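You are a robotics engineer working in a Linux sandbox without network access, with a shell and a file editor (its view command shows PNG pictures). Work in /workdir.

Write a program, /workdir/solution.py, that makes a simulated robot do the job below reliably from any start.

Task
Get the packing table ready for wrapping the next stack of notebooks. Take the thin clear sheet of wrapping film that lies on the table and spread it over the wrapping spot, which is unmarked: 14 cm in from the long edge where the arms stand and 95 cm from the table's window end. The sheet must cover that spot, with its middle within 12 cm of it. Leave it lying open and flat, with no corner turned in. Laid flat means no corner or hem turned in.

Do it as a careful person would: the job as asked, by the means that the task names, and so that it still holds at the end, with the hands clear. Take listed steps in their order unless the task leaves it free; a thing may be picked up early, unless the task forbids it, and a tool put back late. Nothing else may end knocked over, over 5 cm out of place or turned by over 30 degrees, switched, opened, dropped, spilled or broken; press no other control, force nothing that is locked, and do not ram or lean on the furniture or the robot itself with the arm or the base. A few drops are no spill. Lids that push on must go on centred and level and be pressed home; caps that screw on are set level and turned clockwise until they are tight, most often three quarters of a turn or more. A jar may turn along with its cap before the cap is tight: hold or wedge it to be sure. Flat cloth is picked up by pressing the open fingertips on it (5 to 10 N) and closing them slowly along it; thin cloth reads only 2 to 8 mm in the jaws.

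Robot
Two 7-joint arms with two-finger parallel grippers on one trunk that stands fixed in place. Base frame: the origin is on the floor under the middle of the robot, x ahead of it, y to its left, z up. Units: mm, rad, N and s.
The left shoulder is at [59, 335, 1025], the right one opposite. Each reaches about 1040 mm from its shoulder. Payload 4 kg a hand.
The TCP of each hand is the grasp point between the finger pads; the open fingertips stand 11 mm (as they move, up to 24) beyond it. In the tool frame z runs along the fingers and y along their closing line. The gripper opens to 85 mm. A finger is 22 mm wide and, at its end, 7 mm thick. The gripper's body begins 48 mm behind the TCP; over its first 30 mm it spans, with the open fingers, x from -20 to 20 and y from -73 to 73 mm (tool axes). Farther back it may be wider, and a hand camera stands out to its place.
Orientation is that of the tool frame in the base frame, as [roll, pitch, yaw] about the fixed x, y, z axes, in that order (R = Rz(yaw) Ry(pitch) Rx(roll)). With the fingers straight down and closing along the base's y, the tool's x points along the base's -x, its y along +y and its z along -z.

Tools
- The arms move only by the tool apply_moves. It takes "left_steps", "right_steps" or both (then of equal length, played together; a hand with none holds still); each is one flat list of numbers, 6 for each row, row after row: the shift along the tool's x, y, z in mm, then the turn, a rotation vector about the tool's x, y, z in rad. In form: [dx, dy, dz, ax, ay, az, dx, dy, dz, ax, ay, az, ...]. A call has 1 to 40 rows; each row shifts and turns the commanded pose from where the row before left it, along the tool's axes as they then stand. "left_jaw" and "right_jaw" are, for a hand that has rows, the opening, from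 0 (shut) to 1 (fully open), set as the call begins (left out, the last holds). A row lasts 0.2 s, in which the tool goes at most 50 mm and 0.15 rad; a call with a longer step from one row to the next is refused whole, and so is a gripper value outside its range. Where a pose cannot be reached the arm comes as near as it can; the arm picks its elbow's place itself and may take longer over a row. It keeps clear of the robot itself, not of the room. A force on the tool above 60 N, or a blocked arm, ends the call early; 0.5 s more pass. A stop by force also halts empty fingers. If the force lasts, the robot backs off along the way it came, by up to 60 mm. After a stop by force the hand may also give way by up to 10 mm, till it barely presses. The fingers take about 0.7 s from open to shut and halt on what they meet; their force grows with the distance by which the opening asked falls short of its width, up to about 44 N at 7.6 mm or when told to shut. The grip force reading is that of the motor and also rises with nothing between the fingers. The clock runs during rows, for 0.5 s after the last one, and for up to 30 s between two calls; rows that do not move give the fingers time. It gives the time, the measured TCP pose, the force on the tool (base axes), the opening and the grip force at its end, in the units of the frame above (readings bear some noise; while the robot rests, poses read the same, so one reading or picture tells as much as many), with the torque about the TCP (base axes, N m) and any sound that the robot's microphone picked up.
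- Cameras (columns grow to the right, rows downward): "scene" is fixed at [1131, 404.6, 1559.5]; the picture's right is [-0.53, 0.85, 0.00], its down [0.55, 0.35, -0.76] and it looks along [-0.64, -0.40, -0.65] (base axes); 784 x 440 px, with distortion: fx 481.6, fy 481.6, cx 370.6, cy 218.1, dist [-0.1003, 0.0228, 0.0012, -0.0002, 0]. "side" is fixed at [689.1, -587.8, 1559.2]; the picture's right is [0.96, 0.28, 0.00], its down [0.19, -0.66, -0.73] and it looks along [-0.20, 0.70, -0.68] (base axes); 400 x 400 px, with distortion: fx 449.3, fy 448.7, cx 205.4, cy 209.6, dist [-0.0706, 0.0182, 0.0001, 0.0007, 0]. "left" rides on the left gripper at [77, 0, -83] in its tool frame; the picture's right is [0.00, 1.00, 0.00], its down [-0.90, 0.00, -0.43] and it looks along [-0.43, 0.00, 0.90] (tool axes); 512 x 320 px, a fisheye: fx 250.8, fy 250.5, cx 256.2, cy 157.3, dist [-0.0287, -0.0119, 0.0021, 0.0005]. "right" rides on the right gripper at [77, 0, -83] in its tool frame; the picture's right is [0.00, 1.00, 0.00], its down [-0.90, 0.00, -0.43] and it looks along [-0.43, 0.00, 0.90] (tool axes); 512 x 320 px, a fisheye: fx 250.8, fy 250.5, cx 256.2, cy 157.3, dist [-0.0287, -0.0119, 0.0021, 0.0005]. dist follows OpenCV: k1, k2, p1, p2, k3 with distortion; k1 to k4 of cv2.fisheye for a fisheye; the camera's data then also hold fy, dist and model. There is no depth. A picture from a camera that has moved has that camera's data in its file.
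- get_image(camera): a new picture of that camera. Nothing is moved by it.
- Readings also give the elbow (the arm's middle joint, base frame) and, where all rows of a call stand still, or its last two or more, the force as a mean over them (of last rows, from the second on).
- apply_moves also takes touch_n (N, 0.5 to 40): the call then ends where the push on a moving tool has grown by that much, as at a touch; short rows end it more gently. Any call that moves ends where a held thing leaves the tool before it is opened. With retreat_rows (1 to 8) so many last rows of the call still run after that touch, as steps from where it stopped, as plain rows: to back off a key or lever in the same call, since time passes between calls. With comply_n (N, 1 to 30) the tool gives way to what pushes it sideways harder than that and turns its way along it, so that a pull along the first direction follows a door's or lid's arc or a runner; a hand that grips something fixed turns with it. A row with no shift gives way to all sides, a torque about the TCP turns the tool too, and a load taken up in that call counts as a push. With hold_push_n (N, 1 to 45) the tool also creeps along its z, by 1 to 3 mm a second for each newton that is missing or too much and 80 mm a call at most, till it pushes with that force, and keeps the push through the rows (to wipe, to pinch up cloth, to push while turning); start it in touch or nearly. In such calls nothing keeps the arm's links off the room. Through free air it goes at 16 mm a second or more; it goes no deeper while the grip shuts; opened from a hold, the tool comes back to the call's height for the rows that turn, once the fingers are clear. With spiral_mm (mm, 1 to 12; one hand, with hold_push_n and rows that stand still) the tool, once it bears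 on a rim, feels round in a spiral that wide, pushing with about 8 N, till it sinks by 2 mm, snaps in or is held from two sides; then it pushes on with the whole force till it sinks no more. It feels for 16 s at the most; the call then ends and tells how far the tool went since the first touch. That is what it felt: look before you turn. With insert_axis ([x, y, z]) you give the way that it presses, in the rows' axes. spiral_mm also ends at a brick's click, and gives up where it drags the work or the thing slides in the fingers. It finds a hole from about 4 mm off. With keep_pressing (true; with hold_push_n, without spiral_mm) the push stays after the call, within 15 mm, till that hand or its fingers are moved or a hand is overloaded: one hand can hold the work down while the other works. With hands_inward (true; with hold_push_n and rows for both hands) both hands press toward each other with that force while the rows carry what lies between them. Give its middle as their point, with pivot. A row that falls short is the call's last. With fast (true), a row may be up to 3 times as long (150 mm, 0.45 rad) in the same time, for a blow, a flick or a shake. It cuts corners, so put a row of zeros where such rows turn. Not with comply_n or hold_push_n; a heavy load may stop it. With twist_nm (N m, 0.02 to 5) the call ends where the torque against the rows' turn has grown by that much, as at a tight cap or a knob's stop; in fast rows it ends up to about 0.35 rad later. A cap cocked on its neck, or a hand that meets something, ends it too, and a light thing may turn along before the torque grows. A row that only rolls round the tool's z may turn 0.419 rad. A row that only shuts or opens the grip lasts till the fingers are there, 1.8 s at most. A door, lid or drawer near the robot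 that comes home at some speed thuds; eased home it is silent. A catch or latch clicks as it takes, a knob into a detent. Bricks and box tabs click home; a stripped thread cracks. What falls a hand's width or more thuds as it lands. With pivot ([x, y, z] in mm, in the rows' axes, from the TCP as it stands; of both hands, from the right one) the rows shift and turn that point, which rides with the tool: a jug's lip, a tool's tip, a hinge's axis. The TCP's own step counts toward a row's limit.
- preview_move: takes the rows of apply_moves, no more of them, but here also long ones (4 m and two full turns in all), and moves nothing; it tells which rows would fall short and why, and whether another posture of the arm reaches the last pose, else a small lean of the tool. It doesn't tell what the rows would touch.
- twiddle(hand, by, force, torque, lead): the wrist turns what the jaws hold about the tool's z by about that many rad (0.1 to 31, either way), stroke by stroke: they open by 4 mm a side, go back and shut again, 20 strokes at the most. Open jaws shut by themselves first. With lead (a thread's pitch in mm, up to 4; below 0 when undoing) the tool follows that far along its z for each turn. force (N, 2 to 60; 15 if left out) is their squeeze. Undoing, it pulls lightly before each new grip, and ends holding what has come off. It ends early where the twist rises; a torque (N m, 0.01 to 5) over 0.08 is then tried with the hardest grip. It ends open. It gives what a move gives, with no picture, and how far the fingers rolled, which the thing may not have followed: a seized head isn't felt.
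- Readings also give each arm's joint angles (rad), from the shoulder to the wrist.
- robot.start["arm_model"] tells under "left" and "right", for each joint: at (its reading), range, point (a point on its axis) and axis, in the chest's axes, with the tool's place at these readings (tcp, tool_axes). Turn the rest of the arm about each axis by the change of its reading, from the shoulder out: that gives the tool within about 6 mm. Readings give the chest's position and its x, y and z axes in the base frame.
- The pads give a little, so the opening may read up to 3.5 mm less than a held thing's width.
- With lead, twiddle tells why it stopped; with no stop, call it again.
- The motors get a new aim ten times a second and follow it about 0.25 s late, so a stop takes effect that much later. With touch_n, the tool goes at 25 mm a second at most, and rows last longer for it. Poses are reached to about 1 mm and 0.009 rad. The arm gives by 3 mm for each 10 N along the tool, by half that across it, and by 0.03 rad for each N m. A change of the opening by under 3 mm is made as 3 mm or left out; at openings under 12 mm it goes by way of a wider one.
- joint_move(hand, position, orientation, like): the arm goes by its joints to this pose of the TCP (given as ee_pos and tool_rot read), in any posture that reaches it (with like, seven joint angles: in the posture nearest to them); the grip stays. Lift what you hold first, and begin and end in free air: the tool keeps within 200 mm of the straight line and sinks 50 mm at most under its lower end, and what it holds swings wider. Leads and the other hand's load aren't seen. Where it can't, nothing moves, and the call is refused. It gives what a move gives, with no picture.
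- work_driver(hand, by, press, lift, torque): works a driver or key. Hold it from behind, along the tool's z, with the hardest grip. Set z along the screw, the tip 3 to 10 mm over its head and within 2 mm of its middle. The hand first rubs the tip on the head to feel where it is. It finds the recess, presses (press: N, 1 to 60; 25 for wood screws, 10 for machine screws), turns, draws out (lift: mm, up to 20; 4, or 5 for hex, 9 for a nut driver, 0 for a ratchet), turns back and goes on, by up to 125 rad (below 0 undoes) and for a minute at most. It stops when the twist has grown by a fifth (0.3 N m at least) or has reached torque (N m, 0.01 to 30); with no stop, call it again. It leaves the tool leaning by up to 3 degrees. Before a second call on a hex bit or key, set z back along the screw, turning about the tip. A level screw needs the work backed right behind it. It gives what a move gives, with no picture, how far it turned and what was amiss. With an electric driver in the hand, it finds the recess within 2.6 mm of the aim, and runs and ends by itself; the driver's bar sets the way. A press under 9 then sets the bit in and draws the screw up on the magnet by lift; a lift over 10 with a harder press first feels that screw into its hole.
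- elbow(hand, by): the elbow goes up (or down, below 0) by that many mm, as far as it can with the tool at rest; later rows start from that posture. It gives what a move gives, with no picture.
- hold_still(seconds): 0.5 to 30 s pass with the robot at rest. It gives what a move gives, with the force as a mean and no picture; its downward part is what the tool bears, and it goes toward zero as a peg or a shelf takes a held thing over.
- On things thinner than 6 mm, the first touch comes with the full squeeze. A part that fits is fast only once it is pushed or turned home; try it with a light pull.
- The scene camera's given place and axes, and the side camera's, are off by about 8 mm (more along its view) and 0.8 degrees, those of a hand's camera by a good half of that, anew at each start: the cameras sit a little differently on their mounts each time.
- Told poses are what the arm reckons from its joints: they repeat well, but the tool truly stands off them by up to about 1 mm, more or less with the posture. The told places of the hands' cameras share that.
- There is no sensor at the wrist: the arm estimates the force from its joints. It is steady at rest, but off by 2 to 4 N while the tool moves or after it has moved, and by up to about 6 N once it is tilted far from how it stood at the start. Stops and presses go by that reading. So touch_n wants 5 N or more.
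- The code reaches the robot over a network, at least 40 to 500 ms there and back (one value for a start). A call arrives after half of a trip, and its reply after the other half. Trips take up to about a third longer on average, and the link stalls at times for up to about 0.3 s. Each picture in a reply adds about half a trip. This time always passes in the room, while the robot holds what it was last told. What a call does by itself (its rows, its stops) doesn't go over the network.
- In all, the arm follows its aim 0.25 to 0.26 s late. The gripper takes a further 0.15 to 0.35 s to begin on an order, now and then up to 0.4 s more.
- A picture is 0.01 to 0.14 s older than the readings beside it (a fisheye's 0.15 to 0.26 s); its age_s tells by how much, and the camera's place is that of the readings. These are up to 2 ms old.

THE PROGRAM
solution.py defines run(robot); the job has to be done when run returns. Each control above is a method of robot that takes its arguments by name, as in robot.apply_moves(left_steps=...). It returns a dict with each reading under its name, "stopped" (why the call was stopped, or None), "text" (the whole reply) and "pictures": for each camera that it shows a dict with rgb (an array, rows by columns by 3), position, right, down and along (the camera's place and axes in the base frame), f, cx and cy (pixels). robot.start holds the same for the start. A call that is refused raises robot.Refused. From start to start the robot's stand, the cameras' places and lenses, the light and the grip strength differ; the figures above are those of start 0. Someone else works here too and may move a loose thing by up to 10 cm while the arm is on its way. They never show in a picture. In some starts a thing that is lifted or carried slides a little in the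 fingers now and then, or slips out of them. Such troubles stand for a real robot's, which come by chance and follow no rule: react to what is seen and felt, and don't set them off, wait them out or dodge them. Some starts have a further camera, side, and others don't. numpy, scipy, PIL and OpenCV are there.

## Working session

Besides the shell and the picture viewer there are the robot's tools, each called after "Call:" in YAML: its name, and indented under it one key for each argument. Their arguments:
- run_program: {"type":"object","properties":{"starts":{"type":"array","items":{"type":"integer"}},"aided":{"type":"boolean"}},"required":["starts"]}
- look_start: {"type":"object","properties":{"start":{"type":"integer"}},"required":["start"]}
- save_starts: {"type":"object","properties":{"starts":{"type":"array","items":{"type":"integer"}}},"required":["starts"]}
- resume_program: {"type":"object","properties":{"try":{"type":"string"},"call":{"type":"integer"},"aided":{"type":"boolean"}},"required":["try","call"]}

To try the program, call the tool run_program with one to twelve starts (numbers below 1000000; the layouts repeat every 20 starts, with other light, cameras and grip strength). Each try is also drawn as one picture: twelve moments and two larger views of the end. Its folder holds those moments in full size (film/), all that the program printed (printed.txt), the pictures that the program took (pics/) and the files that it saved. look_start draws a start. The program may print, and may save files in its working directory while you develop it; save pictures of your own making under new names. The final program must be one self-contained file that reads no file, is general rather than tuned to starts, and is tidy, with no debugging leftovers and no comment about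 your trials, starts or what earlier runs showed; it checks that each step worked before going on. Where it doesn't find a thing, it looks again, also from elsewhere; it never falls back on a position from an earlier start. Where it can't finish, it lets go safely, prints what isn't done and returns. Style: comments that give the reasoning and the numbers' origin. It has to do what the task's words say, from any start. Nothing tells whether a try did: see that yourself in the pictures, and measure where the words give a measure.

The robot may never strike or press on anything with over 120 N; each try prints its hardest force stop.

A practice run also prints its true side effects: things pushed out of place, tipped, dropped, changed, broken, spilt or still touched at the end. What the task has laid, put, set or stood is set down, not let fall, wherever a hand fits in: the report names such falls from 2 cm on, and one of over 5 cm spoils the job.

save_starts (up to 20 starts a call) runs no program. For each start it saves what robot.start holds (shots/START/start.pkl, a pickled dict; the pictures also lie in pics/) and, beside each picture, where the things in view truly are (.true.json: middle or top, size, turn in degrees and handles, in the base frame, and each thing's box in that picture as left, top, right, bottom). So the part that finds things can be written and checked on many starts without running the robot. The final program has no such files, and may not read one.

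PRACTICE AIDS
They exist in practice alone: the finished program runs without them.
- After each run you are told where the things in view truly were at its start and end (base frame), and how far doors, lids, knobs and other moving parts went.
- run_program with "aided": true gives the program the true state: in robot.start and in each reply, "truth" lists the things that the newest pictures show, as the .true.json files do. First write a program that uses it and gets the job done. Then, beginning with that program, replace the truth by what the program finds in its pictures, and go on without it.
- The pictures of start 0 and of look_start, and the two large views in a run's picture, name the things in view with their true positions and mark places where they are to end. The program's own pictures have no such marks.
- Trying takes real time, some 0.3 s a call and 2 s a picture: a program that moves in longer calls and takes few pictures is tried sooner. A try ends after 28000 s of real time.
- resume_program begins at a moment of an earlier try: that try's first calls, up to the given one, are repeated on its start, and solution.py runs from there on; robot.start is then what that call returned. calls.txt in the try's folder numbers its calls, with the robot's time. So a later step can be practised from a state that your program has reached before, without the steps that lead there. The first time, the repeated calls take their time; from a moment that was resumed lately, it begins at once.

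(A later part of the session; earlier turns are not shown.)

View /workdir/dev/a.png

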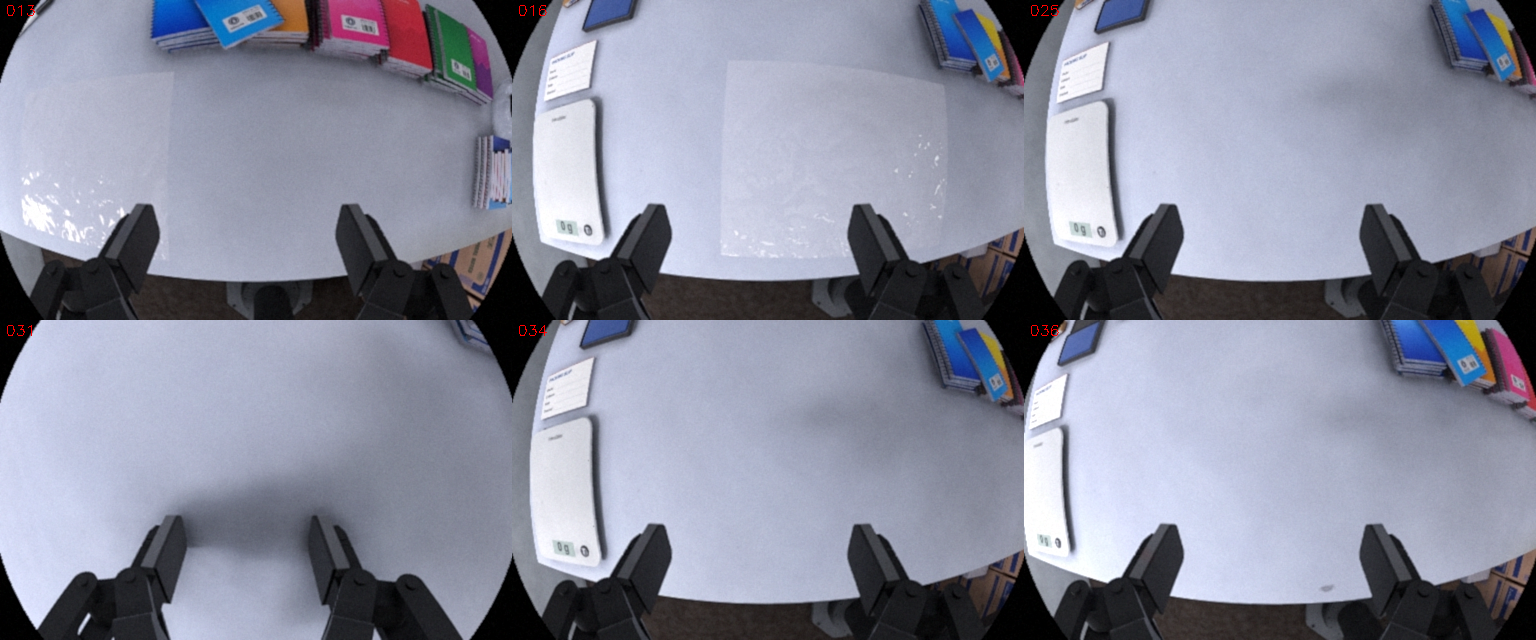

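```bash
cd /workdir; sed -n 268,300p dev/core.py; for s in 35 23 24; do echo == $s; cat runs/018_start$s/log.txt | cut -c1-150; done
```

```text
        for turn in np.radians(np.arange(-90.0, 90.0, 1.5)):
            spin = turned(turn)
            warp = np.column_stack([spin, centre - spin @ centre])[::-1][:, [1, 0, 2]]
            first, second = (cv2.warpAffine(self.steps[0] * axis[0] + self.steps[1] * axis[1], warp, (size, size),
                                            flags=cv2.INTER_LINEAR | cv2.WARP_INVERSE_MAP)
                             for axis in spin.T.astype(np.float32))
            # Each hem's vote levels off, so that one strong line cannot beat three or four faint ones.
            first = np.tanh(cv2.blur(first, (2 * lengthwise, 3)) / (2 * WARMTH_STEP))
            second = np.tanh(cv2.blur(second, (3, 2 * across)) / (2 * WARMTH_STEP))
            score = (np.roll(first, across, 0) - np.roll(first, -across, 0)
                     + np.roll(second, lengthwise, 1) - np.roll(second, -lengthwise, 1))
            if score.max() > best_score:
                cell = np.unravel_index(score.argmax(), score.shape)
                best, best_score = Sheet(self.corner + CELL * (centre + spin @ (cell - centre)), turn), score.max()
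        return self.fit(best, hems_needed=3)

    def fit(self, guess, hems_needed):
        """The sheet within a few mm of a guess, if enough of its hems are there; or None."""
        arm = SHEET[1] / 2      # turn and scale are fitted as mm at the sheet's end

        def sheet_of(change):
            return Sheet(guess.middle + change[:2], guess.turn + change[2] / arm, 1 + change[3] / arm)

        def cost(change):
            return 2e-5 * change[3] ** 2 - self.across(*sheet_of(change).hems())[0].mean()

        grid = (-8.0, -4.0, 0.0, 4.0, 8.0)
        first = min(np.array(list(product(grid, grid, [0.0], grid))), key=cost)
        options = {"initial_simplex": np.vstack([first, first + 2 * np.eye(4)]), "xatol": 0.05, "fatol": 1e-7}
        sheet = sheet_of(minimize(cost, first, method="Nelder-Mead", options=options).x)
        there = self.step_of(*sheet.hems(), share=0.25) > WARMTH_STEP
        return sheet if there.sum() >= hems_needed and there[:2].any() and there[2:].any() else None

== 35
posture right [1.129, -0.209, 0.141, 2.3, 1.112, 0.677, 0.016]
posture left [-0.134, 0.133, -0.152, 1.578, 0.031, 0.981, -0.017]
   miss left [ 707.4   83.9 1093.2] [ 3.4  1.9 -3.6] ['step', 'opening']
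survey 4 [572.  923.4 897. ] -0.02 spot [711.6 -26.6 897. ] aim [ 140. -950.]
   fit 3 (164.7 -561.3) -1.9deg sc1.004 [14. 19. 18. 18.] [1. 1. 1. 1.]
   miss left [ 706.8  472.1 1097. ] [-1.4 -2.4 -0.1] ['step', 'opening']
   fit 3 (163.9 -562.1) -1.7deg sc1.008 [14. 22. 18. 24.] [0.7 1.  1.  1. ]
found (163.9 -562.1) -1.7deg sc1.008 base [735.7 361.3 897. ] t 30.3
>>> moving film [80. 60.] 0.25
   miss left [826.  421.2 951.5] [-0.2  1.7 -8.1] ['step']
slid (243.9 -502.1) 0.0deg sc1.000 felt z 899.2
   fit 2 None [ 0. -0. -1.  0.] [0.  1.  0.7 0.4]
   miss left [746.1 362.1 951.9] [-0.2 -1.1 -7.4] ['step']
slid (163.9 -562.1) -1.7deg sc1.008 felt z 899.6
   fit 3 (243.0 -499.7) 12.2deg sc1.009 [22. 25. 23. 22.] [1. 1. 1. 1.]
found (243.0 -499.7) 12.2deg sc1.009 base [814.7 423.7 897. ] t 57.3
   fit 2 None [11.  0. 13. 17.] [0.1 0.  0.8 0.5]
   miss left [762.7 423.6 952.4] [-1.  -0.1 -6.2] ['step']
slid (243.0 -499.7) 12.2deg sc1.009 felt z 900.1
   fit 3 (243.9 -502.7) 11.9deg sc1.012 [22. 24. 22. 22.] [1. 1. 1. 1.]
found (243.9 -502.7) 11.9deg sc1.012 base [815.7 420.6 897. ] t 68.4
   miss left [660.  432.4 922. ] [ 2.4 -1.  -0.1] ['step', 'hold_push_n', 'insert_axis']
   miss left [617.5 285.1 922. ] [-1.8  2.  -0.1] ['step', 'hold_push_n', 'insert_axis']
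   miss left [615.7 287.1 951.9] [-2.  -1.2 -5. ] ['step']
slid (97.5 -650.0) 0.0deg sc1.000 felt z 899.6
   fit 3 (92.6 -648.2) -0.5deg sc1.007 [ 0. 25. 18. 22.] [0.  1.  0.8 0.8]
found (92.6 -648.2) -0.5deg sc1.007 base [664.3 275.2 897. ] t 86.1
   holds True 1.6 [0.0, 2.2, -0.1] [1.354, 1.122, 0.185, 1.25, 1.653, 0.925, -0.799]
   holds True 1.6 [0.4, 3.8, -0.7] [1.349, 1.07, 0.173, 1.248, 1.618, 0.929, -0.733]
   holds True 1.6 [1.4, 3.3, 0.3] [1.079, 0.792, 0.284, 2.182, 2.461, 1.051, -1.609]
laid (140.3 -950.5) -0.5deg sc1.000
   fit 3 (140.1 -953.6) -0.5deg sc1.006 [ 3. 19. 15. 18.] [0.6 1.  1.  1. ]
found (140.1 -953.6) -0.5deg sc1.006 base [711.7 -30.2 897. ] t 117.9
   fold 5
== 23
posture right [1.138, -0.208, 0.148, 2.299, 1.112, 0.682, 0.009]
posture left [-0.145, 0.138, -0.168, 1.571, 0.038, 0.988, -0.03]
survey 4 [454.8 990.8 901.8] 6.41 spot [699.9  62.3 901.8] aim [ 140. -950.]
   fit 3 None [3. 8. 9. 3.] [1. 1. 1. 1.]
   miss left [ 628.   658.  1101.8] [ 1.9  1.9 -0.6] ['step', 'opening']
   fit 3 (163.0 -557.3) -2.2deg sc0.991 [ 7. 18.  9. 18.] [0.7 1.  1.  1. ]
found (163.0 -557.3) -2.2deg sc0.991 base [679.  455.1 901.8] t 30.5
   fit 2 (162.5 -558.2) -2.2deg sc0.998 [ 0. 15. 30. 13.] [0.  1.  0.7 0.5]
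   miss left [636.4 317.1 952.3] [-0.9 -2.4 -6.1] ['step']
slid (94.9 -690.9) 0.0deg sc1.000 felt z 900.0
   fit 3 (92.8 -691.6) 0.0deg sc0.994 [ 0. 19. 12. 11.] [0.  1.  0.8 0.8]
found (92.8 -691.6) 0.0deg sc0.994 base [624.1 313.8 901.8] t 49.7
>>> moving film [50. 60.] 0.0
   miss left [678.3 377.5 952. ] [-1.2  1.6 -6.7] ['step']
slid (142.8 -631.6) 0.0deg sc1.000 felt z 899.7
   holds False 0.0 [-6.4, -3.8, 3.5] [1.381, 1.056, 0.152, 1.435, 1.831, 0.929, -0.967]
laid (93.3 -691.8) 0.0deg sc1.000
   fit 3 (142.8 -633.7) -0.0deg sc0.994 [ 5. 15. 15. 10.] [0.7 1.  1.  1. ]
found (142.8 -633.7) -0.0deg sc0.994 base [667.4 376.9 901.8] t 90.3
   fit 2 (142.8 -633.1) -0.0deg sc0.994 [ 0. 13. 30. 19.] [0.  1.  0.7 0.6]
   miss left [638.  317.9 951.5] [-2.7 -1.6 -6.9] ['step']
slid (95.2 -690.9) 0.0deg sc1.000 felt z 899.2
   fit 3 (93.3 -690.8) -1.7deg sc0.988 [ 0. 19. 12.  5.] [0.  1.  0.8 0.8]
found (93.3 -690.8) -1.7deg sc0.988 base [624.6 314.6 901.8] t 106.5
   holds True 1.4 [-4.1, -4.5, 3.1] [1.306, 1.054, 0.014, 1.431, 1.892, 1.012, -0.937]
   holds True 1.4 [-4.1, -5.9, 2.5] [1.302, 0.998, 0.007, 1.433, 1.862, 1.0, -0.876]
   holds True 1.4 [-3.8, -4.9, 4.3] [0.963, 0.789, 0.089, 2.143, 2.52, 1.114, -1.492]
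laid (139.4 -950.2) -1.7deg sc1.000
   fit 3 (137.9 -948.2) -2.4deg sc0.993 [ 8. 17. 11. 13.] [0.5 1.  1.  1. ]
found (137.9 -948.2) -2.4deg sc0.993 base [697.6  63.9 901.8] t 141.4
   fold 7
== 24
posture right [1.169, -0.211, 0.176, 2.299, 1.115, 0.686, 0.014]
posture left [-0.122, 0.134, -0.138, 1.576, 0.028, 0.984, -0.016]
survey 4 [608.2 909.7 897.3] -5.16 spot [662.1 -49.  897.3] aim [ 140. -950.]
   fit 3 (163.8 -559.7) -2.1deg sc1.004 [ 8. 13. 16.  6.] [1. 1. 1. 1.]
   fit 3 (163.3 -559.7) -2.3deg sc1.007 [17. 15. 16. 13.] [0.7 1.  1.  1. ]
found (163.3 -559.7) -2.3deg sc1.007 base [720.4 337.6 897.3] t 28.0
   fit 2 (164.7 -559.4) -2.3deg sc1.012 [ 0. 17. 21.  4.] [0.  1.  0.8 0.4]
   miss left [657.  252.3 952. ] [-1.2 -0.9 -4.3] ['step']
slid (97.0 -652.1) 0.0deg sc1.000 felt z 899.7
   fit 3 (95.7 -648.5) -1.1deg sc0.998 [ 0. 22. 17. 13.] [0.  1.  0.8 0.8]
found (95.7 -648.5) -1.1deg sc0.998 base [645.1 255.3 897.3] t 42.1
   holds True 1.6 [-0.5, 1.5, -0.2] [1.401, 1.161, 0.197, 1.143, 1.478, 1.016, -0.686]
   holds True 1.6 [-0.2, 0.1, -0.4] [1.4, 1.108, 0.192, 1.152, 1.466, 1.019, -0.637]
>>> slip
laid (111.9 -769.5) -1.1deg sc1.000
   fit 3 (106.0 -765.6) -0.0deg sc1.000 [ 0. 22. 19. 17.] [0.  1.  0.9 0.9]
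found (106.0 -765.6) -0.0deg sc1.000 base [644.8 137.7 897.3] t 75.6
   fit 2 (105.6 -765.7) -0.4deg sc1.026 [ 0. 21. 27.  8.] [0.  1.  0.7 0.5]
   miss left [646.4 136.5 952.4] [-2.4  0.5 -4.6] ['step']
slid (96.0 -765.6) 0.0deg sc1.000 felt z 900.1
   fit 3 (94.8 -764.5) -0.5deg sc0.999 [ 0. 21. 20. 17.] [0.  1.  0.8 0.8]
found (94.8 -764.5) -0.5deg sc0.999 base [633.8 139.9 897.3] t 87.8
   holds True 1.6 [1.3, 0.9, -0.5] [1.295, 0.983, 0.033, 1.635, 1.791, 1.131, -1.054]
   holds True 1.6 [1.1, 0.1, -0.7] [1.292, 0.925, 0.028, 1.639, 1.768, 1.126, -0.99]
   holds True 1.6 [0.1, 0.9, 0.0] [1.103, 0.775, 0.091, 2.208, 2.18, 1.175, -1.477]
laid (140.2 -950.2) -0.5deg sc1.000
   fit 3 (140.1 -948.8) -0.3deg sc1.005 [ 4. 23. 15. 20.] [0.5 1.  1.  1. ]
found (140.1 -948.8) -0.3deg sc1.005 base [662.3 -47.8 897.3] t 117.8
   fold 6
```

Call:
run_program:
  starts: [25,29,33,28]

```text
start 25: the program ran to its end; ended at 127 s after 67 calls; force stops 0; side effects: none; picture: runs/019_start25/film.png
truly, at the start (base frame, mm): wrapping film sheet middle [646.0, 369.0, 900.0], its own corners [[515.0, 534.0, 900.0], [521.0, 200.0, 900.0], [777.0, 204.0, 900.0], [771.0, 538.0, 900.0]], 100% lying open; wrapping spot top [643.0, -26.0, 900.0], turned -87.0 degrees; notebook cover middle [659.0, -358.0, 995.0], turned to -0.0 degrees (shut 0.0, open 185.0); spiral notebook middle [657.0, -358.0, 991.0], turned -177.0 degrees; notebook cover middle [659.0, -357.0, 979.0], turned to -0.0 degrees (shut 0.0, open 185.0); notebook cover middle [662.0, -337.0, 947.0], turned to -0.0 degrees (shut 0.0, open 185.0); spiral notebook middle [657.0, -357.0, 975.0], turned -177.0 degrees; notebook cover middle [666.0, -358.0, 987.0], turned to -0.0 degrees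 (shut 0.0, open 185.0); spiral notebook middle [662.0, -338.0, 943.0], turned 89.0 degrees; notebook cover middle [662.0, -356.0, 971.0], turned to -0.0 degrees (shut 0.0, open 185.0); spiral notebook middle [668.0, -358.0, 983.0], turned -177.0 degrees; notebook cover middle [658.0, -356.0, 963.0], turned to -0.0 degrees (shut 0.0, open 185.0); spiral notebook middle [657.0, -356.0, 959.0], turned -178.0 degrees; notebook cover middle [662.0, -340.0, 939.0], turned to -0.0 degrees (shut 0.0, open 185.0); spiral notebook middle [663.0, -356.0, 967.0], turned -178.0 degrees; spiral notebook middle [662.0, -338.0, 935.0], turned 88.0 degrees
truly, at the end (base frame, mm): wrapping film sheet middle [644.0, -23.0, 900.0], its own corners [[505.0, 134.0, 900.0], [528.0, -199.0, 900.0], [783.0, -181.0, 900.0], [760.0, 152.0, 900.0]], 100% lying open; wrapping spot top [643.0, -26.0, 900.0], turned -87.0 degrees; spiral notebook middle [657.0, -358.0, 991.0], turned -177.0 degrees; notebook cover middle [659.0, -358.0, 995.0], turned to -0.0 degrees (shut 0.0, open 185.0); spiral notebook middle [657.0, -357.0, 975.0], turned -177.0 degrees; notebook cover middle [659.0, -357.0, 979.0], turned to -0.0 degrees (shut 0.0, open 185.0); notebook cover middle [662.0, -337.0, 947.0], turned to -0.0 degrees (shut 0.0, open 185.0); spiral notebook middle [662.0, -338.0, 943.0], turned 89.0 degrees; notebook cover middle [666.0, -358.0, 987.0], turned to -0.0 degrees (shut 0.0, open 185.0); notebook cover middle [658.0, -356.0, 963.0], turned to -0.0 degrees (shut 0.0, open 185.0); spiral notebook middle [657.0, -356.0, 959.0], turned -178.0 degrees; notebook cover middle [662.0, -356.0, 971.0], turned to -0.0 degrees (shut 0.0, open 185.0); notebook cover middle [662.0, -340.0,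 939.0], turned to -0.0 degrees (shut 0.0, open 185.0); spiral notebook middle [668.0, -358.0, 983.0], turned -177.0 degrees; spiral notebook middle [662.0, -338.0, 935.0], turned 88.0 degrees; spiral notebook middle [663.0, -356.0, 967.0], turned -178.0 degrees
truly, parts that move: notebook cover turns from 0 (shut) to 185 (open) degrees: -0 at the start, -0 to -0 on the way, -0 at the end; notebook cover turns from 0 (shut) to 185 (open) degrees: -0 at the start, -0 to -0 on the way, -0 at the end; notebook cover turns from 0 (shut) to 185 (open) degrees: -0 at the start, -0 to -0 on the way, -0 at the end; notebook cover turns from 0 (shut) to 185 (open) degrees: -0 at the start, -0 to -0 on the way, -0 at the end; notebook cover turns from 0 (shut) to 185 (open) degrees: -0 at the start, -0 to -0 on the way, -0 at the end; notebook cover turns from 0 (shut) to 185 (open) degrees: -0 at the start, -0 to -0 on the way, -0 at the end; notebook cover turns from 0 (shut) to 185 (open) degrees: -0 at the start, -0 to -0 on the way, -0 at the end; bench scale tare button slides from 0 (shut) to 2 (open) mm: -0 at the start, -0 to -0 on the way, -0 at the end
The sheet lies open and flat, its middle 1 mm from the spot.

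start 29: the program ran to its end; ended at 110 s after 51 calls; force stops 0; side effects: none; picture: runs/019_start29/film.png
truly, at the start (base frame, mm): wrapping film sheet middle [689.0, 312.0, 900.0], its own corners [[573.0, 488.0, 900.0], [549.0, 155.0, 900.0], [805.0, 137.0, 900.0], [828.0, 470.0, 900.0]], 100% lying open; wrapping spot top [651.0, -81.0, 900.0], turned -92.0 degrees; notebook cover middle [639.0, -413.0, 995.0], turned to -0.0 degrees (shut 0.0, open 185.0); spiral notebook middle [637.0, -413.0, 991.0], turned 178.0 degrees
truly, at the end (base frame, mm): wrapping film sheet middle [653.0, -70.0, 900.0], its own corners [[530.0, 101.0, 900.0], [520.0, -233.0, 900.0], [775.0, -241.0, 900.0], [786.0, 93.0, 900.0]], 100% lying open; wrapping spot top [651.0, -81.0, 900.0], turned -92.0 degrees; spiral notebook middle [637.0, -413.0, 991.0], turned 178.0 degrees; notebook cover middle [639.0, -413.0, 995.0], turned to -0.0 degrees (shut 0.0, open 185.0); notebook cover middle [644.0, -392.0, 947.0], turned to -0.0 degrees (shut 0.0, open 185.0); spiral notebook middle [637.0, -412.0, 975.0], turned 178.0 degrees; notebook cover middle [639.0, -412.0, 979.0], turned to -0.0 degrees (shut 0.0, open 185.0); spiral notebook middle [644.0, -394.0, 943.0], turned 84.0 degrees; notebook cover middle [646.0, -413.0, 987.0], turned to -0.0 degrees (shut 0.0, open 185.0); notebook cover middle [638.0, -411.0, 963.0], turned to -0.0 degrees (shut 0.0, open 185.0); spiral notebook middle [637.0, -411.0, 959.0], turned 177.0 degrees; notebook cover middle [641.0, -412.0, 971.0], turned to -0.0 degrees (shut 0.0, open 185.0); notebook cover middle [643.0, -396.0, 939.0], turned to -0.0 degrees (shut 0.0, open 185.0); spiral notebook middle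 [644.0, -394.0, 935.0], turned 83.0 degrees; notebook cover middle [644.0, -392.0, 931.0], turned to -0.0 degrees (shut 0.0, open 185.0); spiral notebook middle [647.0, -413.0, 983.0], turned 178.0 degrees
truly, parts that move: notebook cover turns from 0 (shut) to 185 (open) degrees: -0 at the start, -0 to -0 on the way, -0 at the end; notebook cover turns from 0 (shut) to 185 (open) degrees: -0 at the start, -0 to -0 on the way, -0 at the end; notebook cover turns from 0 (shut) to 185 (open) degrees: -0 at the start, -0 to -0 on the way, -0 at the end; notebook cover turns from 0 (shut) to 185 (open) degrees: -0 at the start, -0 to -0 on the way, -0 at the end; notebook cover turns from 0 (shut) to 185 (open) degrees: -0 at the start, -0 to -0 on the way, -0 at the end; notebook cover turns from 0 (shut) to 185 (open) degrees: -0 at the start, -0 to -0 on the way, -0 at the end; notebook cover turns from 0 (shut) to 185 (open) degrees: -0 at the start, -0 to -0 on the way, -0 at the end; notebook cover turns from 0 (shut) to 185 (open) degrees: -0 at the start, -0 to -0 on the way, -0 at the end
The sheet lies open and flat, its middle 1 mm from the spot.

start 33: the program ran to its end; ended at 192 s after 87 calls; force stops 0; side effects: none; picture: runs/019_start33/film.png
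truly, at the start (base frame, mm): wrapping film sheet middle [696.0, 284.0, 900.0], its own corners [[588.0, 464.0, 900.0], [550.0, 132.0, 900.0], [804.0, 103.0, 900.0], [843.0, 435.0, 900.0]], 100% lying open; wrapping spot top [641.0, -108.0, 900.0], turned -94.0 degrees; notebook cover middle [614.0, -439.0, 995.0], turned to -0.0 degrees (shut 0.0, open 185.0); spiral notebook middle [612.0, -439.0, 991.0], turned 175.0 degrees; notebook cover middle [614.0, -438.0, 979.0], turned to -0.0 degrees (shut 0.0, open 185.0); spiral notebook middle [612.0, -438.0, 975.0], turned 175.0 degrees; notebook cover middle [621.0, -440.0, 987.0], turned to -0.0 degrees (shut 0.0, open 185.0); spiral notebook middle [623.0, -440.0, 983.0], turned 175.0 degrees; notebook cover middle [620.0, -418.0, 947.0], turned to -0.0 degrees (shut 0.0, open 185.0); notebook cover middle [614.0, -437.0, 963.0], turned to -0.0 degrees (shut 0.0, open 185.0); spiral notebook middle [612.0, -436.0, 959.0], turned 175.0 degrees; spiral notebook middle [619.0, -438.0, 967.0], turned 174.0 degrees; spiral notebook middle [620.0, -420.0, 943.0], turned 81.0 degrees; notebook cover middle [620.0, -422.0, 939.0], turned to -0.0 degrees (shut 0.0, open 185.0); notebook cover middle [617.0, -437.0, 955.0], turned to -0.0 degrees (shut 0.0, open 185.0); spiral notebook middle [620.0, -420.0, 935.0], turned 80.0 degrees
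truly, at the end (base frame, mm): wrapping film sheet middle [640.0, -97.0, 900.0], its own corners [[526.0, 80.0, 900.0], [499.0, -253.0, 900.0], [754.0, -273.0, 900.0], [781.0, 59.0, 900.0]], 100% lying open; wrapping spot top [641.0, -108.0, 900.0], turned -94.0 degrees; spiral notebook middle [612.0, -439.0, 991.0], turned 175.0 degrees; notebook cover middle [614.0, -439.0, 995.0], turned to -0.0 degrees (shut 0.0, open 185.0); notebook cover middle [620.0, -418.0, 947.0], turned to -0.0 degrees (shut 0.0, open 185.0); spiral notebook middle [612.0, -438.0, 975.0], turned 175.0 degrees; notebook cover middle [614.0, -438.0, 979.0], turned to -0.0 degrees (shut 0.0, open 185.0); spiral notebook middle [620.0, -420.0, 943.0], turned 81.0 degrees; notebook cover middle [620.0, -422.0, 939.0], turned to -0.0 degrees (shut 0.0, open 185.0); notebook cover middle [621.0, -440.0, 987.0], turned to -0.0 degrees (shut 0.0, open 185.0); spiral notebook middle [620.0, -420.0, 935.0], turned 80.0 degrees; notebook cover middle [614.0, -437.0, 963.0], turned to -0.0 degrees (shut 0.0, open 185.0); notebook cover middle [617.0, -438.0, 971.0], turned to -0.0 degrees (shut 0.0, open 185.0); spiral notebook middle [612.0, -436.0, 959.0], turned 175.0 degrees; notebook cover middle [620.0, -418.0, 931.0], turned to -0.0 degrees (shut 0.0, open 185.0); spiral notebook middle [623.0, -440.0, 983.0], turned 175.0 degrees
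truly, parts that move: notebook cover turns from 0 (shut) to 185 (open) degrees: -0 at the start, -0 to -0 on the way, -0 at the end; notebook cover turns from 0 (shut) to 185 (open) degrees: -0 at the start, -0 to -0 on the way, -0 at the end; notebook cover turns from 0 (shut) to 185 (open) degrees: -0 at the start, -0 to -0 on the way, -0 at the end; notebook cover turns from 0 (shut) to 185 (open) degrees: -0 at the start, -0 to -0 on the way, -0 at the end; notebook cover turns from 0 (shut) to 185 (open) degrees: -0 at the start, -0 to -0 on the way, -0 at the end; notebook cover turns from 0 (shut) to 185 (open) degrees: -0 at the start, -0 to -0 on the way, -0 at the end; notebook cover turns from 0 (shut) to 185 (open) degrees: -0 at the start, -0 to -0 on the way, -0 at the end; notebook cover turns from 0 (shut) to 185 (open) degrees: -0 at the start, -0 to -0 on the way, -0 at the end
The sheet lies open and flat, its middle 3 mm from the spot.

start 28: the program ran to its end; ended at 125 s after 56 calls; force stops 0; side effects: none; picture: runs/019_start28/film.png
truly, at the start (base frame, mm): wrapping film sheet middle [678.0, 488.0, 900.0], its own corners [[539.0, 646.0, 900.0], [561.0, 313.0, 900.0], [817.0, 330.0, 900.0], [795.0, 663.0, 900.0]], 100% lying open; wrapping spot top [694.0, 93.0, 900.0], turned -84.0 degrees; spiral notebook middle [725.0, -238.0, 991.0], turned -175.0 degrees; notebook cover middle [727.0, -238.0, 995.0], turned to -0.0 degrees (shut 0.0, open 185.0); spiral notebook middle [725.0, -237.0, 975.0], turned -175.0 degrees; notebook cover middle [727.0, -237.0, 979.0], turned to -0.0 degrees (shut 0.0, open 185.0); notebook cover middle [734.0, -237.0, 987.0], turned to -0.0 degrees (shut 0.0, open 185.0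); notebook cover middle [730.0, -216.0, 947.0], turned to -0.0 degrees (shut 0.0, open 185.0); notebook cover middle [726.0, -236.0, 963.0], turned to -0.0 degrees (shut 0.0, open 185.0); spiral notebook middle [725.0, -236.0, 959.0], turned -175.0 degrees; notebook cover middle [730.0, -236.0, 971.0], turned to -0.0 degrees (shut 0.0, open 185.0); spiral notebook middle [736.0, -237.0, 983.0], turned -174.0 degrees; spiral notebook middle [730.0, -218.0, 943.0], turned 92.0 degrees; spiral notebook middle [731.0, -236.0, 967.0], turned -175.0 degrees; spiral notebook middle [729.0, -218.0, 935.0], turned 91.0 degrees; notebook cover middle [730.0, -235.0, 955.0], turned to -0.0 degrees (shut 0.0, open 185.0)
truly, at the end (base frame, mm): wrapping film sheet middle [694.0, 94.0, 900.0], its own corners [[546.0, 244.0, 900.0], [587.0, -87.0, 900.0], [841.0, -56.0, 900.0], [800.0, 276.0, 900.0]], 100% lying open; wrapping spot top [694.0, 93.0, 900.0], turned -84.0 degrees; spiral notebook middle [725.0, -238.0, 991.0], turned -175.0 degrees; notebook cover middle [727.0, -238.0, 995.0], turned to -0.0 degrees (shut 0.0, open 185.0); spiral notebook middle [725.0, -237.0, 975.0], turned -175.0 degrees; notebook cover middle [727.0, -237.0, 979.0], turned to -0.0 degrees (shut 0.0, open 185.0); spiral notebook middle [725.0, -236.0, 959.0], turned -175.0 degrees; notebook cover middle [726.0, -236.0, 963.0], turned to -0.0 degrees (shut 0.0, open 185.0); notebook cover middle [734.0, -237.0, 987.0], turned to -0.0 degrees (shut 0.0, open 185.0); notebook cover middle [730.0, -236.0, 971.0], turned to -0.0 degrees (shut 0.0, open 185.0); spiral notebook middle [736.0, -237.0, 983.0], turned -174.0 degrees; notebook cover middle [730.0, -216.0, 947.0], turned to -0.0 degrees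 (shut 0.0, open 185.0); spiral notebook middle [731.0, -236.0, 967.0], turned -175.0 degrees; spiral notebook middle [730.0, -218.0, 943.0], turned 92.0 degrees; notebook cover middle [730.0, -235.0, 955.0], turned to -0.0 degrees (shut 0.0, open 185.0); spiral notebook middle [729.0, -218.0, 935.0], turned 91.0 degrees
truly, parts that move: notebook cover turns from 0 (shut) to 185 (open) degrees: -0 at the start, -0 to -0 on the way, -0 at the end; notebook cover turns from 0 (shut) to 185 (open) degrees: -0 at the start, -0 to -0 on the way, -0 at the end; notebook cover turns from 0 (shut) to 185 (open) degrees: -0 at the start, -0 to -0 on the way, -0 at the end; notebook cover turns from 0 (shut) to 185 (open) degrees: -0 at the start, -0 to -0 on the way, -0 at the end; notebook cover turns from 0 (shut) to 185 (open) degrees: -0 at the start, -0 to -0 on the way, -0 at the end; notebook cover turns from 0 (shut) to 185 (open) degrees: -0 at the start, -0 to -0 on the way, -0 at the end; notebook cover turns from 0 (shut) to 185 (open) degrees: -0 at the start, -0 to -0 on the way, -0 at the end; notebook cover turns from 0 (shut) to 185 (open) degrees: -0 at the start, -0 to -0 on the way, -0 at the end
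The sheet lies open and flat, its middle 3 mm from the spot.
```

```bash
cd /workdir; for s in 25 29 33 28; do echo == $s; grep -v '   miss' runs/019_start$s/log.txt | cut -c1-150; done
```

```text
== 25
posture right [1.155, -0.211, 0.161, 2.304, 1.126, 0.686, -0.005]
posture left [-0.122, 0.133, -0.136, 1.58, 0.023, 0.979, -0.016]
survey 4 [454.5 921.8 894.4] 3.19 spot [647.1 -19.  894.4] aim [ 140. -950.]
   fit 3 (161.6 -557.5) -2.1deg sc0.996 [20. 27. 21. 26.] [1. 1. 1. 1.]
   fit 3 (161.9 -557.7) -2.0deg sc0.994 [24. 31. 21. 30.] [0.7 1.  1.  1. ]
found (161.9 -557.7) -2.0deg sc0.994 base [647.2 374.  894.4] t 29.8
   fit 2 (162.0 -558.7) -2.0deg sc0.989 [ 0. 32. 37. 30.] [0.  1.  0.6 0.8]
slid (95.2 -647.5) 0.0deg sc1.000 felt z 899.7
   fit 3 (96.7 -645.3) -1.9deg sc0.986 [ 0. 28. 20. 27.] [0.  1.  0.8 0.9]
found (96.7 -645.3) -1.9deg sc0.986 base [586.9 282.9 894.4] t 45.2
   holds True 1.3 [-1.5, 0.5, 0.7] [1.457, 1.065, 0.127, 1.4, 1.686, 1.023, -0.894]
>>> slip
laid (97.3 -645.8) -1.9deg sc1.000
   fit 3 (88.8 -648.6) -2.7deg sc0.992 [ 0. 29. 18. 28.] [0.  1.  0.7 0.8]
found (88.8 -648.6) -2.7deg sc0.992 base [579.2 279.1 894.4] t 77.8
   fit 2 (88.0 -649.3) -2.7deg sc0.987 [ 0. 29. 35. 24.] [0.  1.  0.5 0.8]
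slid (95.0 -648.6) 0.0deg sc1.000 felt z 900.1
   fit 3 (95.2 -646.8) 0.7deg sc0.988 [ 0. 30. 20. 28.] [0.  1.  0.8 0.8]
found (95.2 -646.8) 0.7deg sc0.988 base [585.5 281.3 894.4] t 91.1
   holds True 1.6 [-2.0, 3.2, 0.2] [1.429, 1.061, 0.073, 1.398, 1.709, 1.058, -0.883]
   holds True 1.6 [-1.1, 1.9, -1.3] [1.426, 1.005, 0.07, 1.41, 1.695, 1.052, -0.829]
   holds True 1.6 [-1.3, 0.2, 0.1] [1.134, 0.764, 0.188, 2.347, 2.419, 1.203, -1.642]
laid (140.9 -949.5) 0.7deg sc1.000
   fit 3 (140.4 -949.4) 0.8deg sc0.994 [ 8. 30. 18. 26.] [0.5 1.  0.9 1. ]
found (140.4 -949.4) 0.8deg sc0.994 base [647.5 -18.4 894.4] t 122.9
   fold 13
== 29
posture right [1.164, -0.211, 0.175, 2.304, 1.126, 0.681, 0.003]
posture left [-0.082, 0.133, -0.093, 1.576, 0.021, 0.986, -0.012]
survey 4 [546.3 886.7 889. ] -1.76 spot [657.  -67.2 889. ] aim [ 140. -950.]
   fit 3 (163.5 -564.1) -2.1deg sc1.001 [22. 25. 27. 19.] [1. 1. 1. 1.]
   fit 3 (163.4 -564.8) -2.1deg sc1.001 [28. 28. 28. 26.] [0.5 1.  0.9 1. ]
found (163.4 -564.8) -2.1deg sc1.001 base [692.3 317.1 889. ] t 32.5
   fit 2 (164.2 -565.5) -2.4deg sc1.008 [ 0. 28. 39. 17.] [0.  1.  0.8 0.6]
slid (96.1 -651.0) 0.0deg sc1.000 felt z 900.8
   fit 3 (96.0 -651.6) 0.0deg sc1.000 [ 0. 34. 29. 28.] [0.  1.  0.7 0.5]
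found (96.0 -651.6) 0.0deg sc1.000 base [622.2 232.5 889. ] t 49.7
   holds True 1.6 [0.7, 2.5, -0.5] [1.426, 1.108, 0.173, 1.271, 1.566, 1.005, -0.782]
   holds True 1.6 [-1.3, 1.1, -1.4] [1.428, 1.063, 0.173, 1.274, 1.555, 1.014, -0.735]
>>> slip
laid (134.4 -905.8) 0.0deg sc1.000
   fit 3 (117.2 -896.6) 4.5deg sc1.004 [ 0. 28. 21. 29.] [0.  1.  0.8 0.9]
found (117.2 -896.6) 4.5deg sc1.004 base [635.9 -13.1 889. ] t 89.9
   fit 2 (116.7 -897.2) 4.5deg sc1.010 [ 0. 27. 33. 18.] [0.  1.  0.8 0.5]
slid (140.0 -950.0) 0.0deg sc1.000 felt z 900.4
   fit 3 (140.0 -948.6) 0.0deg sc1.000 [11. 24. 21. 30.] [0.5 1.  0.9 1. ]
found (140.0 -948.6) 0.0deg sc1.000 base [657.1 -65.8 889. ] t 104.3
   fold 6
== 33
posture right [1.168, -0.211, 0.171, 2.302, 1.121, 0.686, 0.003]
posture left [-0.141, 0.134, -0.161, 1.576, 0.033, 0.981, -0.024]
survey 4 [574.  863.  889.6] -4.24 spot [643.3 -94.8 889.6] aim [ 140. -950.]
   fit 3 (162.7 -565.0) -1.9deg sc1.000 [12.  6. 16. 15.] [1. 1. 1. 1.]
   fit 3 (162.7 -565.7) -2.2deg sc1.006 [12.  9. 11. 21.] [0.5 0.9 0.9 1. ]
found (162.7 -565.7) -2.2deg sc1.006 base [694.4 286.8 889.6] t 31.9
   fit 2 (163.4 -564.0) -2.1deg sc1.027 [ 0. 12. 15. 12.] [0.  1.  0.8 0.5]
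slid (96.7 -651.9) 0.0deg sc1.000 felt z 899.9
   fit 3 (95.2 -651.2) 0.0deg sc1.006 [ 0. 23. 11. 10.] [0.  1.  0.8 0.8]
found (95.2 -651.2) 0.0deg sc1.006 base [620.8 206.5 889.6] t 49.4
   holds True 1.3 [-1.5, 0.9, 0.7] [1.429, 1.138, 0.18, 1.206, 1.511, 1.04, -0.735]
   holds True 1.3 [-1.9, 1.2, 0.2] [1.426, 1.086, 0.173, 1.211, 1.497, 1.042, -0.681]
   holds True 1.3 [-1.3, 2.4, 1.4] [1.288, 0.787, 0.295, 2.253, 2.183, 1.079, -1.59]
laid (139.4 -950.0) 0.0deg sc1.000
>>> moving film [-30.  90.] -0.15
slid (109.4 -860.0) 0.0deg sc1.000 felt z 899.8
   fit 3 (108.9 -859.5) -7.3deg sc1.009 [ 0. 31. 10. 11.] [0.  1.  0.6 0.6]
found (108.9 -859.5) -7.3deg sc1.009 base [619.   -2.2 889.6] t 103.3
   fit 2 (115.7 -870.4) -3.1deg sc0.996 [ 0. 23.  7.  6.] [0.  0.9 0.6 0.7]
slid (108.9 -859.5) -7.3deg sc1.009 felt z 900.2
   fit 3 (109.1 -860.6) -7.6deg sc1.009 [ 0. 23. 18. 20.] [0.  1.  0.7 1. ]
found (109.1 -860.6) -7.6deg sc1.009 base [619.1  -3.3 889.6] t 116.2
slid (97.2 -860.6) 0.0deg sc1.000 felt z 900.4
   fit 3 None [ 0. 27.  9. 11.] [0.  1.  0.7 0.8]
   fit 3 (99.1 -858.6) 0.0deg sc1.007 [ 0. 27. 14.  8.] [0.  1.  0.6 0.5]
found (99.1 -858.6) 0.0deg sc1.007 base [609.3  -0.6 889.6] t 134.7
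   holds True 1.3 [-2.3, 0.9, -0.3] [1.527, 0.918, 0.375, 2.009, 1.88, 0.958, -1.429]
   holds True 1.3 [-1.9, 1.1, -0.9] [1.527, 0.843, 0.382, 2.018, 1.864, 0.946, -1.356]
   holds True 1.3 [-2.8, 1.8, 1.6] [1.389, 0.805, 0.426, 2.264, 2.203, 1.005, -1.658]
laid (140.6 -949.4) 0.0deg sc1.000
   fit 3 (114.4 -948.0) -0.0deg sc1.006 [ 0. 13. 31. 22.] [0.  1.  0.7 0.9]
found (114.4 -948.0) -0.0deg sc1.006 base [617.9 -90.9 889.6] t 171.9
   fit 2 None [ 0.  4. 10. 11.] [0.  1.  0.7 0.6]
slid (114.4 -948.0) -0.0deg sc1.006 felt z 900.0
   fit 3 (136.9 -949.3) -0.2deg sc1.011 [ 0. 38. 22. 23.] [0.  0.9 0.7 1. ]
found (136.9 -949.3) -0.2deg sc1.011 base [640.3 -93.8 889.6] t 186.1
   fold 20
== 28
posture right [1.148, -0.209, 0.162, 2.299, 1.11, 0.679, 0.019]
posture left [-0.138, 0.136, -0.157, 1.573, 0.033, 0.988, -0.017]
survey 5 [ 451.5 1022.7  905. ] 5.91 spot [688.5  92.1 905. ] aim [ 140. -950.]
   fit 3 (162.7 -556.1) -2.0deg sc1.000 [23. 15. 15. 17.] [1. 1. 1. 1.]
   fit 3 (162.6 -556.5) -2.0deg sc1.002 [28. 17. 14. 22.] [0.7 1.  1.  1. ]
found (162.6 -556.5) -2.0deg sc1.002 base [670.4 485.8 905. ] t 33.4
>>> moving film [-10. 100.] 0.0
slid (152.6 -456.5) 0.0deg sc1.000 felt z 899.9
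   fit 2 None [ 0.  0. -2. -0.] [0.  1.  0.7 0.5]
slid (162.6 -556.5) -2.0deg sc1.002 felt z 899.9
   fit 3 (152.0 -455.3) -2.1deg sc1.002 [31. 15. 14. 18.] [0.6 1.  0.8 0.7]
found (152.0 -455.3) -2.1deg sc1.002 base [649.6 585.4 905. ] t 61.8
   fit 2 (152.6 -455.0) -1.9deg sc1.006 [ 0. 14. 17. 19.] [0.  0.9 0.6 0.6]
slid (96.3 -722.7) 0.0deg sc1.000 felt z 900.1
   fit 3 (95.2 -720.8) 0.4deg sc1.000 [ 0. 17. 13. 24.] [0.  1.  0.8 0.8]
found (95.2 -720.8) 0.4deg sc1.000 base [620.4 315.5 905. ] t 82.1
   holds True 1.7 [0.3, -2.3, -3.0] [1.401, 1.059, 0.155, 1.419, 1.792, 0.939, -0.946]
   holds True 1.7 [-0.1, -2.3, -2.5] [1.396, 1.0, 0.148, 1.424, 1.763, 0.927, -0.873]
   holds True 1.7 [-0.9, -1.1, -1.8] [1.14, 0.803, 0.22, 2.084, 2.414, 1.016, -1.511]
laid (140.0 -950.2) 0.4deg sc1.000
   fit 3 (139.0 -947.6) 1.2deg sc1.000 [-7. 27. 15. 19.] [0.2 1.  1.  1. ]
found (139.0 -947.6) 1.2deg sc1.000 base [687.3  94.5 905. ] t 119.1
   fold 5
```

View /workdir/runs/019_start33/film.png

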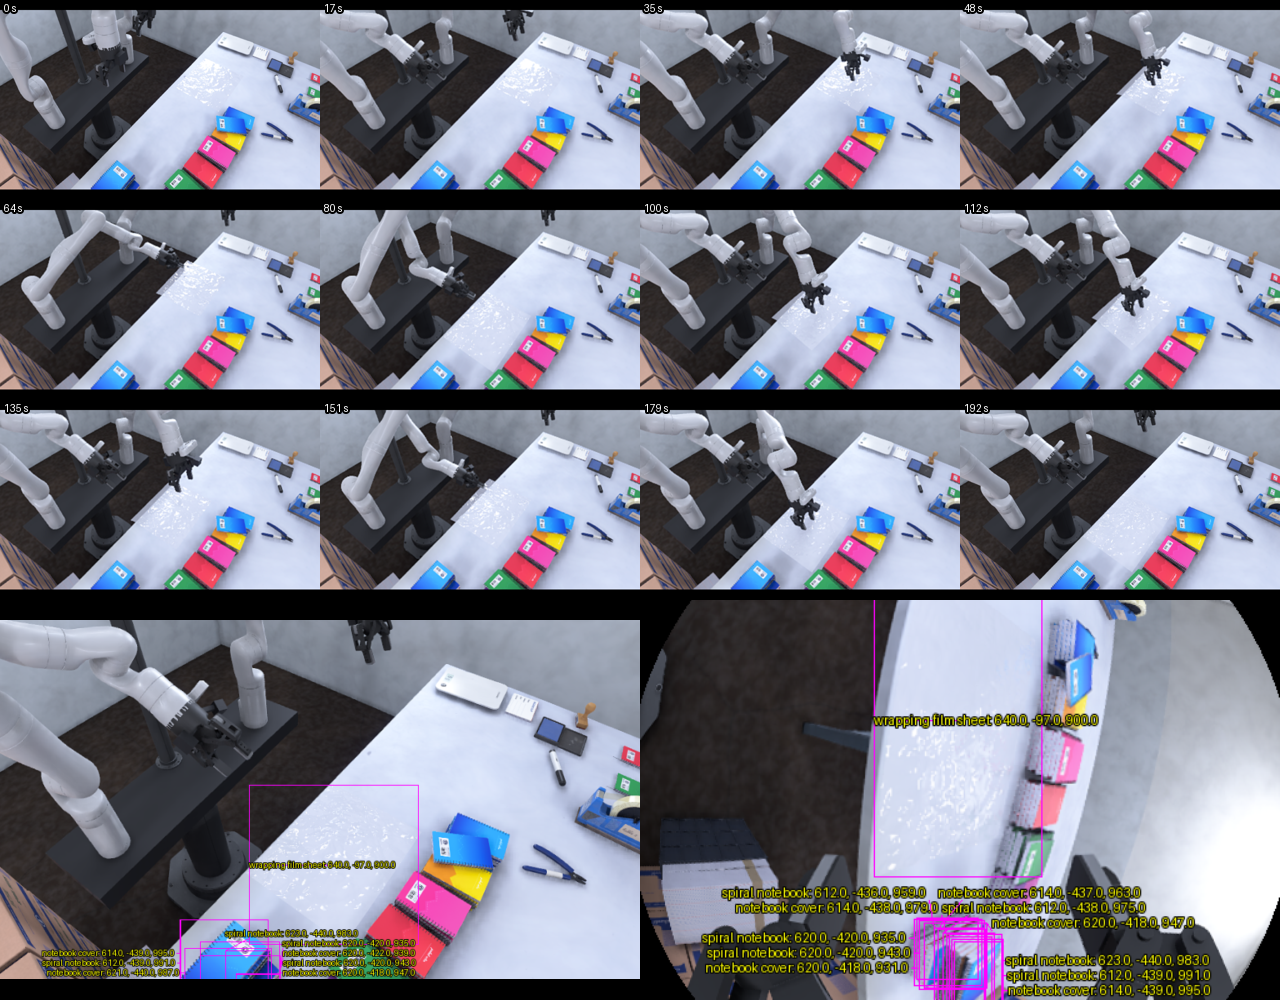

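```bash
cd /workdir && cat dev/t7.py dev/common.py | head -90; ls runs/019_start33/pics | grep left.png | tr '\n' ' '
```

```text
import sys,time; sys.path.insert(0,'/workdir/dev')
from common import *
from core import *
run=sys.argv[1]; P=pics(run); tb=Table(*logtable(run)); ims=[]
for p in P:
    if len(sys.argv)>2 and p['n'] not in sys.argv[2:]: continue
    a=tb.place(p['position'])[1]; depths,alongs=np.arange(-60,400,2.),a+np.arange(-380,380,2.)
    w,top,things=warmth_of(p,tb,depths,alongs); rgb,_=from_above(p,tb,depths,alongs)
    ok=top&np.isfinite(w); w=np.where(ok,w,0); w=cv2.GaussianBlur(w,(0,0),1.5)/np.maximum(cv2.GaussianBlur(ok*1.,(0,0),1.5),1e-3)
    g=np.clip((w-np.median(w[ok]))*1500+128,0,255); im=np.dstack([g]*3); im[~ok]=(0,0,90); im[things]=(120,0,0); im=im.astype('u1')
    sh=FilmMap([p],tb).search(); rgb=rgb.astype('u1')
    if sh:
        c=((sh.corners()-[depths[0],alongs[0]])/2)[:,::-1]; cv2.polylines(rgb,[c.round().astype('i4')],True,(255,0,0) if sh.open_corners else (0,255,0),1)
    ims.append(np.hstack([rgb[::-1,::-1],im[::-1,::-1]]))
if len(ims)%2: ims.append(ims[0]*0)
cv2.imwrite('/workdir/dev/a.png',np.vstack([np.hstack(ims[i:i+2]) for i in range(0,len(ims),2)])[...,::-1])
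import pickle,json,glob,numpy as np,cv2
def project(p,P):
    P=np.asarray(P,float); d=P-np.asarray(p['position'])
    x=d@np.asarray(p['right']); y=d@np.asarray(p['down']); z=d@np.asarray(p['along'])
    k=p['dist']
    if p['model']=='fisheye':
        r=np.hypot(x,y)+1e-9; th=np.arctan2(r,z); t2=th*th
        td=th*(1+t2*(k[0]+t2*(k[1]+t2*(k[2]+t2*k[3]))))
        u=x/r*td; v=y/r*td; ok=th<1.05
    else:
        zz=np.maximum(z,1); a=x/zz;b=y/zz;r2=a*a+b*b
        g=1+r2*(k[0]+r2*(k[1]+r2*k[4]))
        u=a*g+2*k[2]*a*b+k[3]*(r2+2*a*a); v=b*g+k[2]*(r2+2*b*b)+2*k[3]*a*b; ok=(z>1)&(r2<1.6)
    u=p['cx']+p['f']*u; v=p['cy']+p['fy']*v
    h,w=p['rgb'].shape[:2]
    return u,v,ok&(u>=0)&(u<=w-1)&(v>=0)&(v<=h-1)
def topdown(p,x0=400,x1=1100,y0=-500,y1=1100,res=2,z=900):
    X,Y=np.meshgrid(np.arange(x0,x1,res),np.arange(y0,y1,res),indexing='ij')
    u,v,ok=project(p,np.dstack([X,Y,0*X+z]))
    im=cv2.remap(p['rgb'],u.astype('f4'),v.astype('f4'),cv2.INTER_LINEAR)
    im[~ok]=0
    return im,ok
def start(i): return pickle.load(open(f'/workdir/shots/{i}/start.pkl','rb'))
def truth(i):
    d={}
    for f in glob.glob(f'/workdir/shots/{i}/pics/*.true.json'):
        for t in json.load(open(f))['things']: d.setdefault(t['name'],t)
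    return d
def pics(run):
    out=[]
    for f in sorted(glob.glob(f'/workdir/runs/{run}/pics/*_left.png'))[1:]:
        p=json.load(open(f[:-4]+'.json')); p['rgb']=cv2.imread(f)[...,::-1].copy(); p['n']=f.split('/')[-1][:3]; out.append(p)
    return out
def logtable(run):
    import re
    for l in open(f'/workdir/runs/{run}/log.txt'):
        if l.startswith('survey'):
            m=re.match(r'survey \d+ \[(.*?)\] (\S+)',l); return np.array(m[1].split(),float),np.radians(float(m[2]))
000_left.png 006_left.png 008_left.png 011_left.png 013_left.png 016_left.png 022_left.png 028_left.png 057_left.png 059_left.png 065_left.png 068_left.png 078_left.png 081_left.png 101_left.png 106_left.png 109_left.png 111_left.png 
```

```bash
cd /workdir && sed -i 's/(255,0,0) if sh.open_corners else (0,255,0)/(0,255,0)/' dev/t7.py && python dev/t7.py 019_start33 016 028 057 078 081 101 109 111
```

```text
(no output)
```

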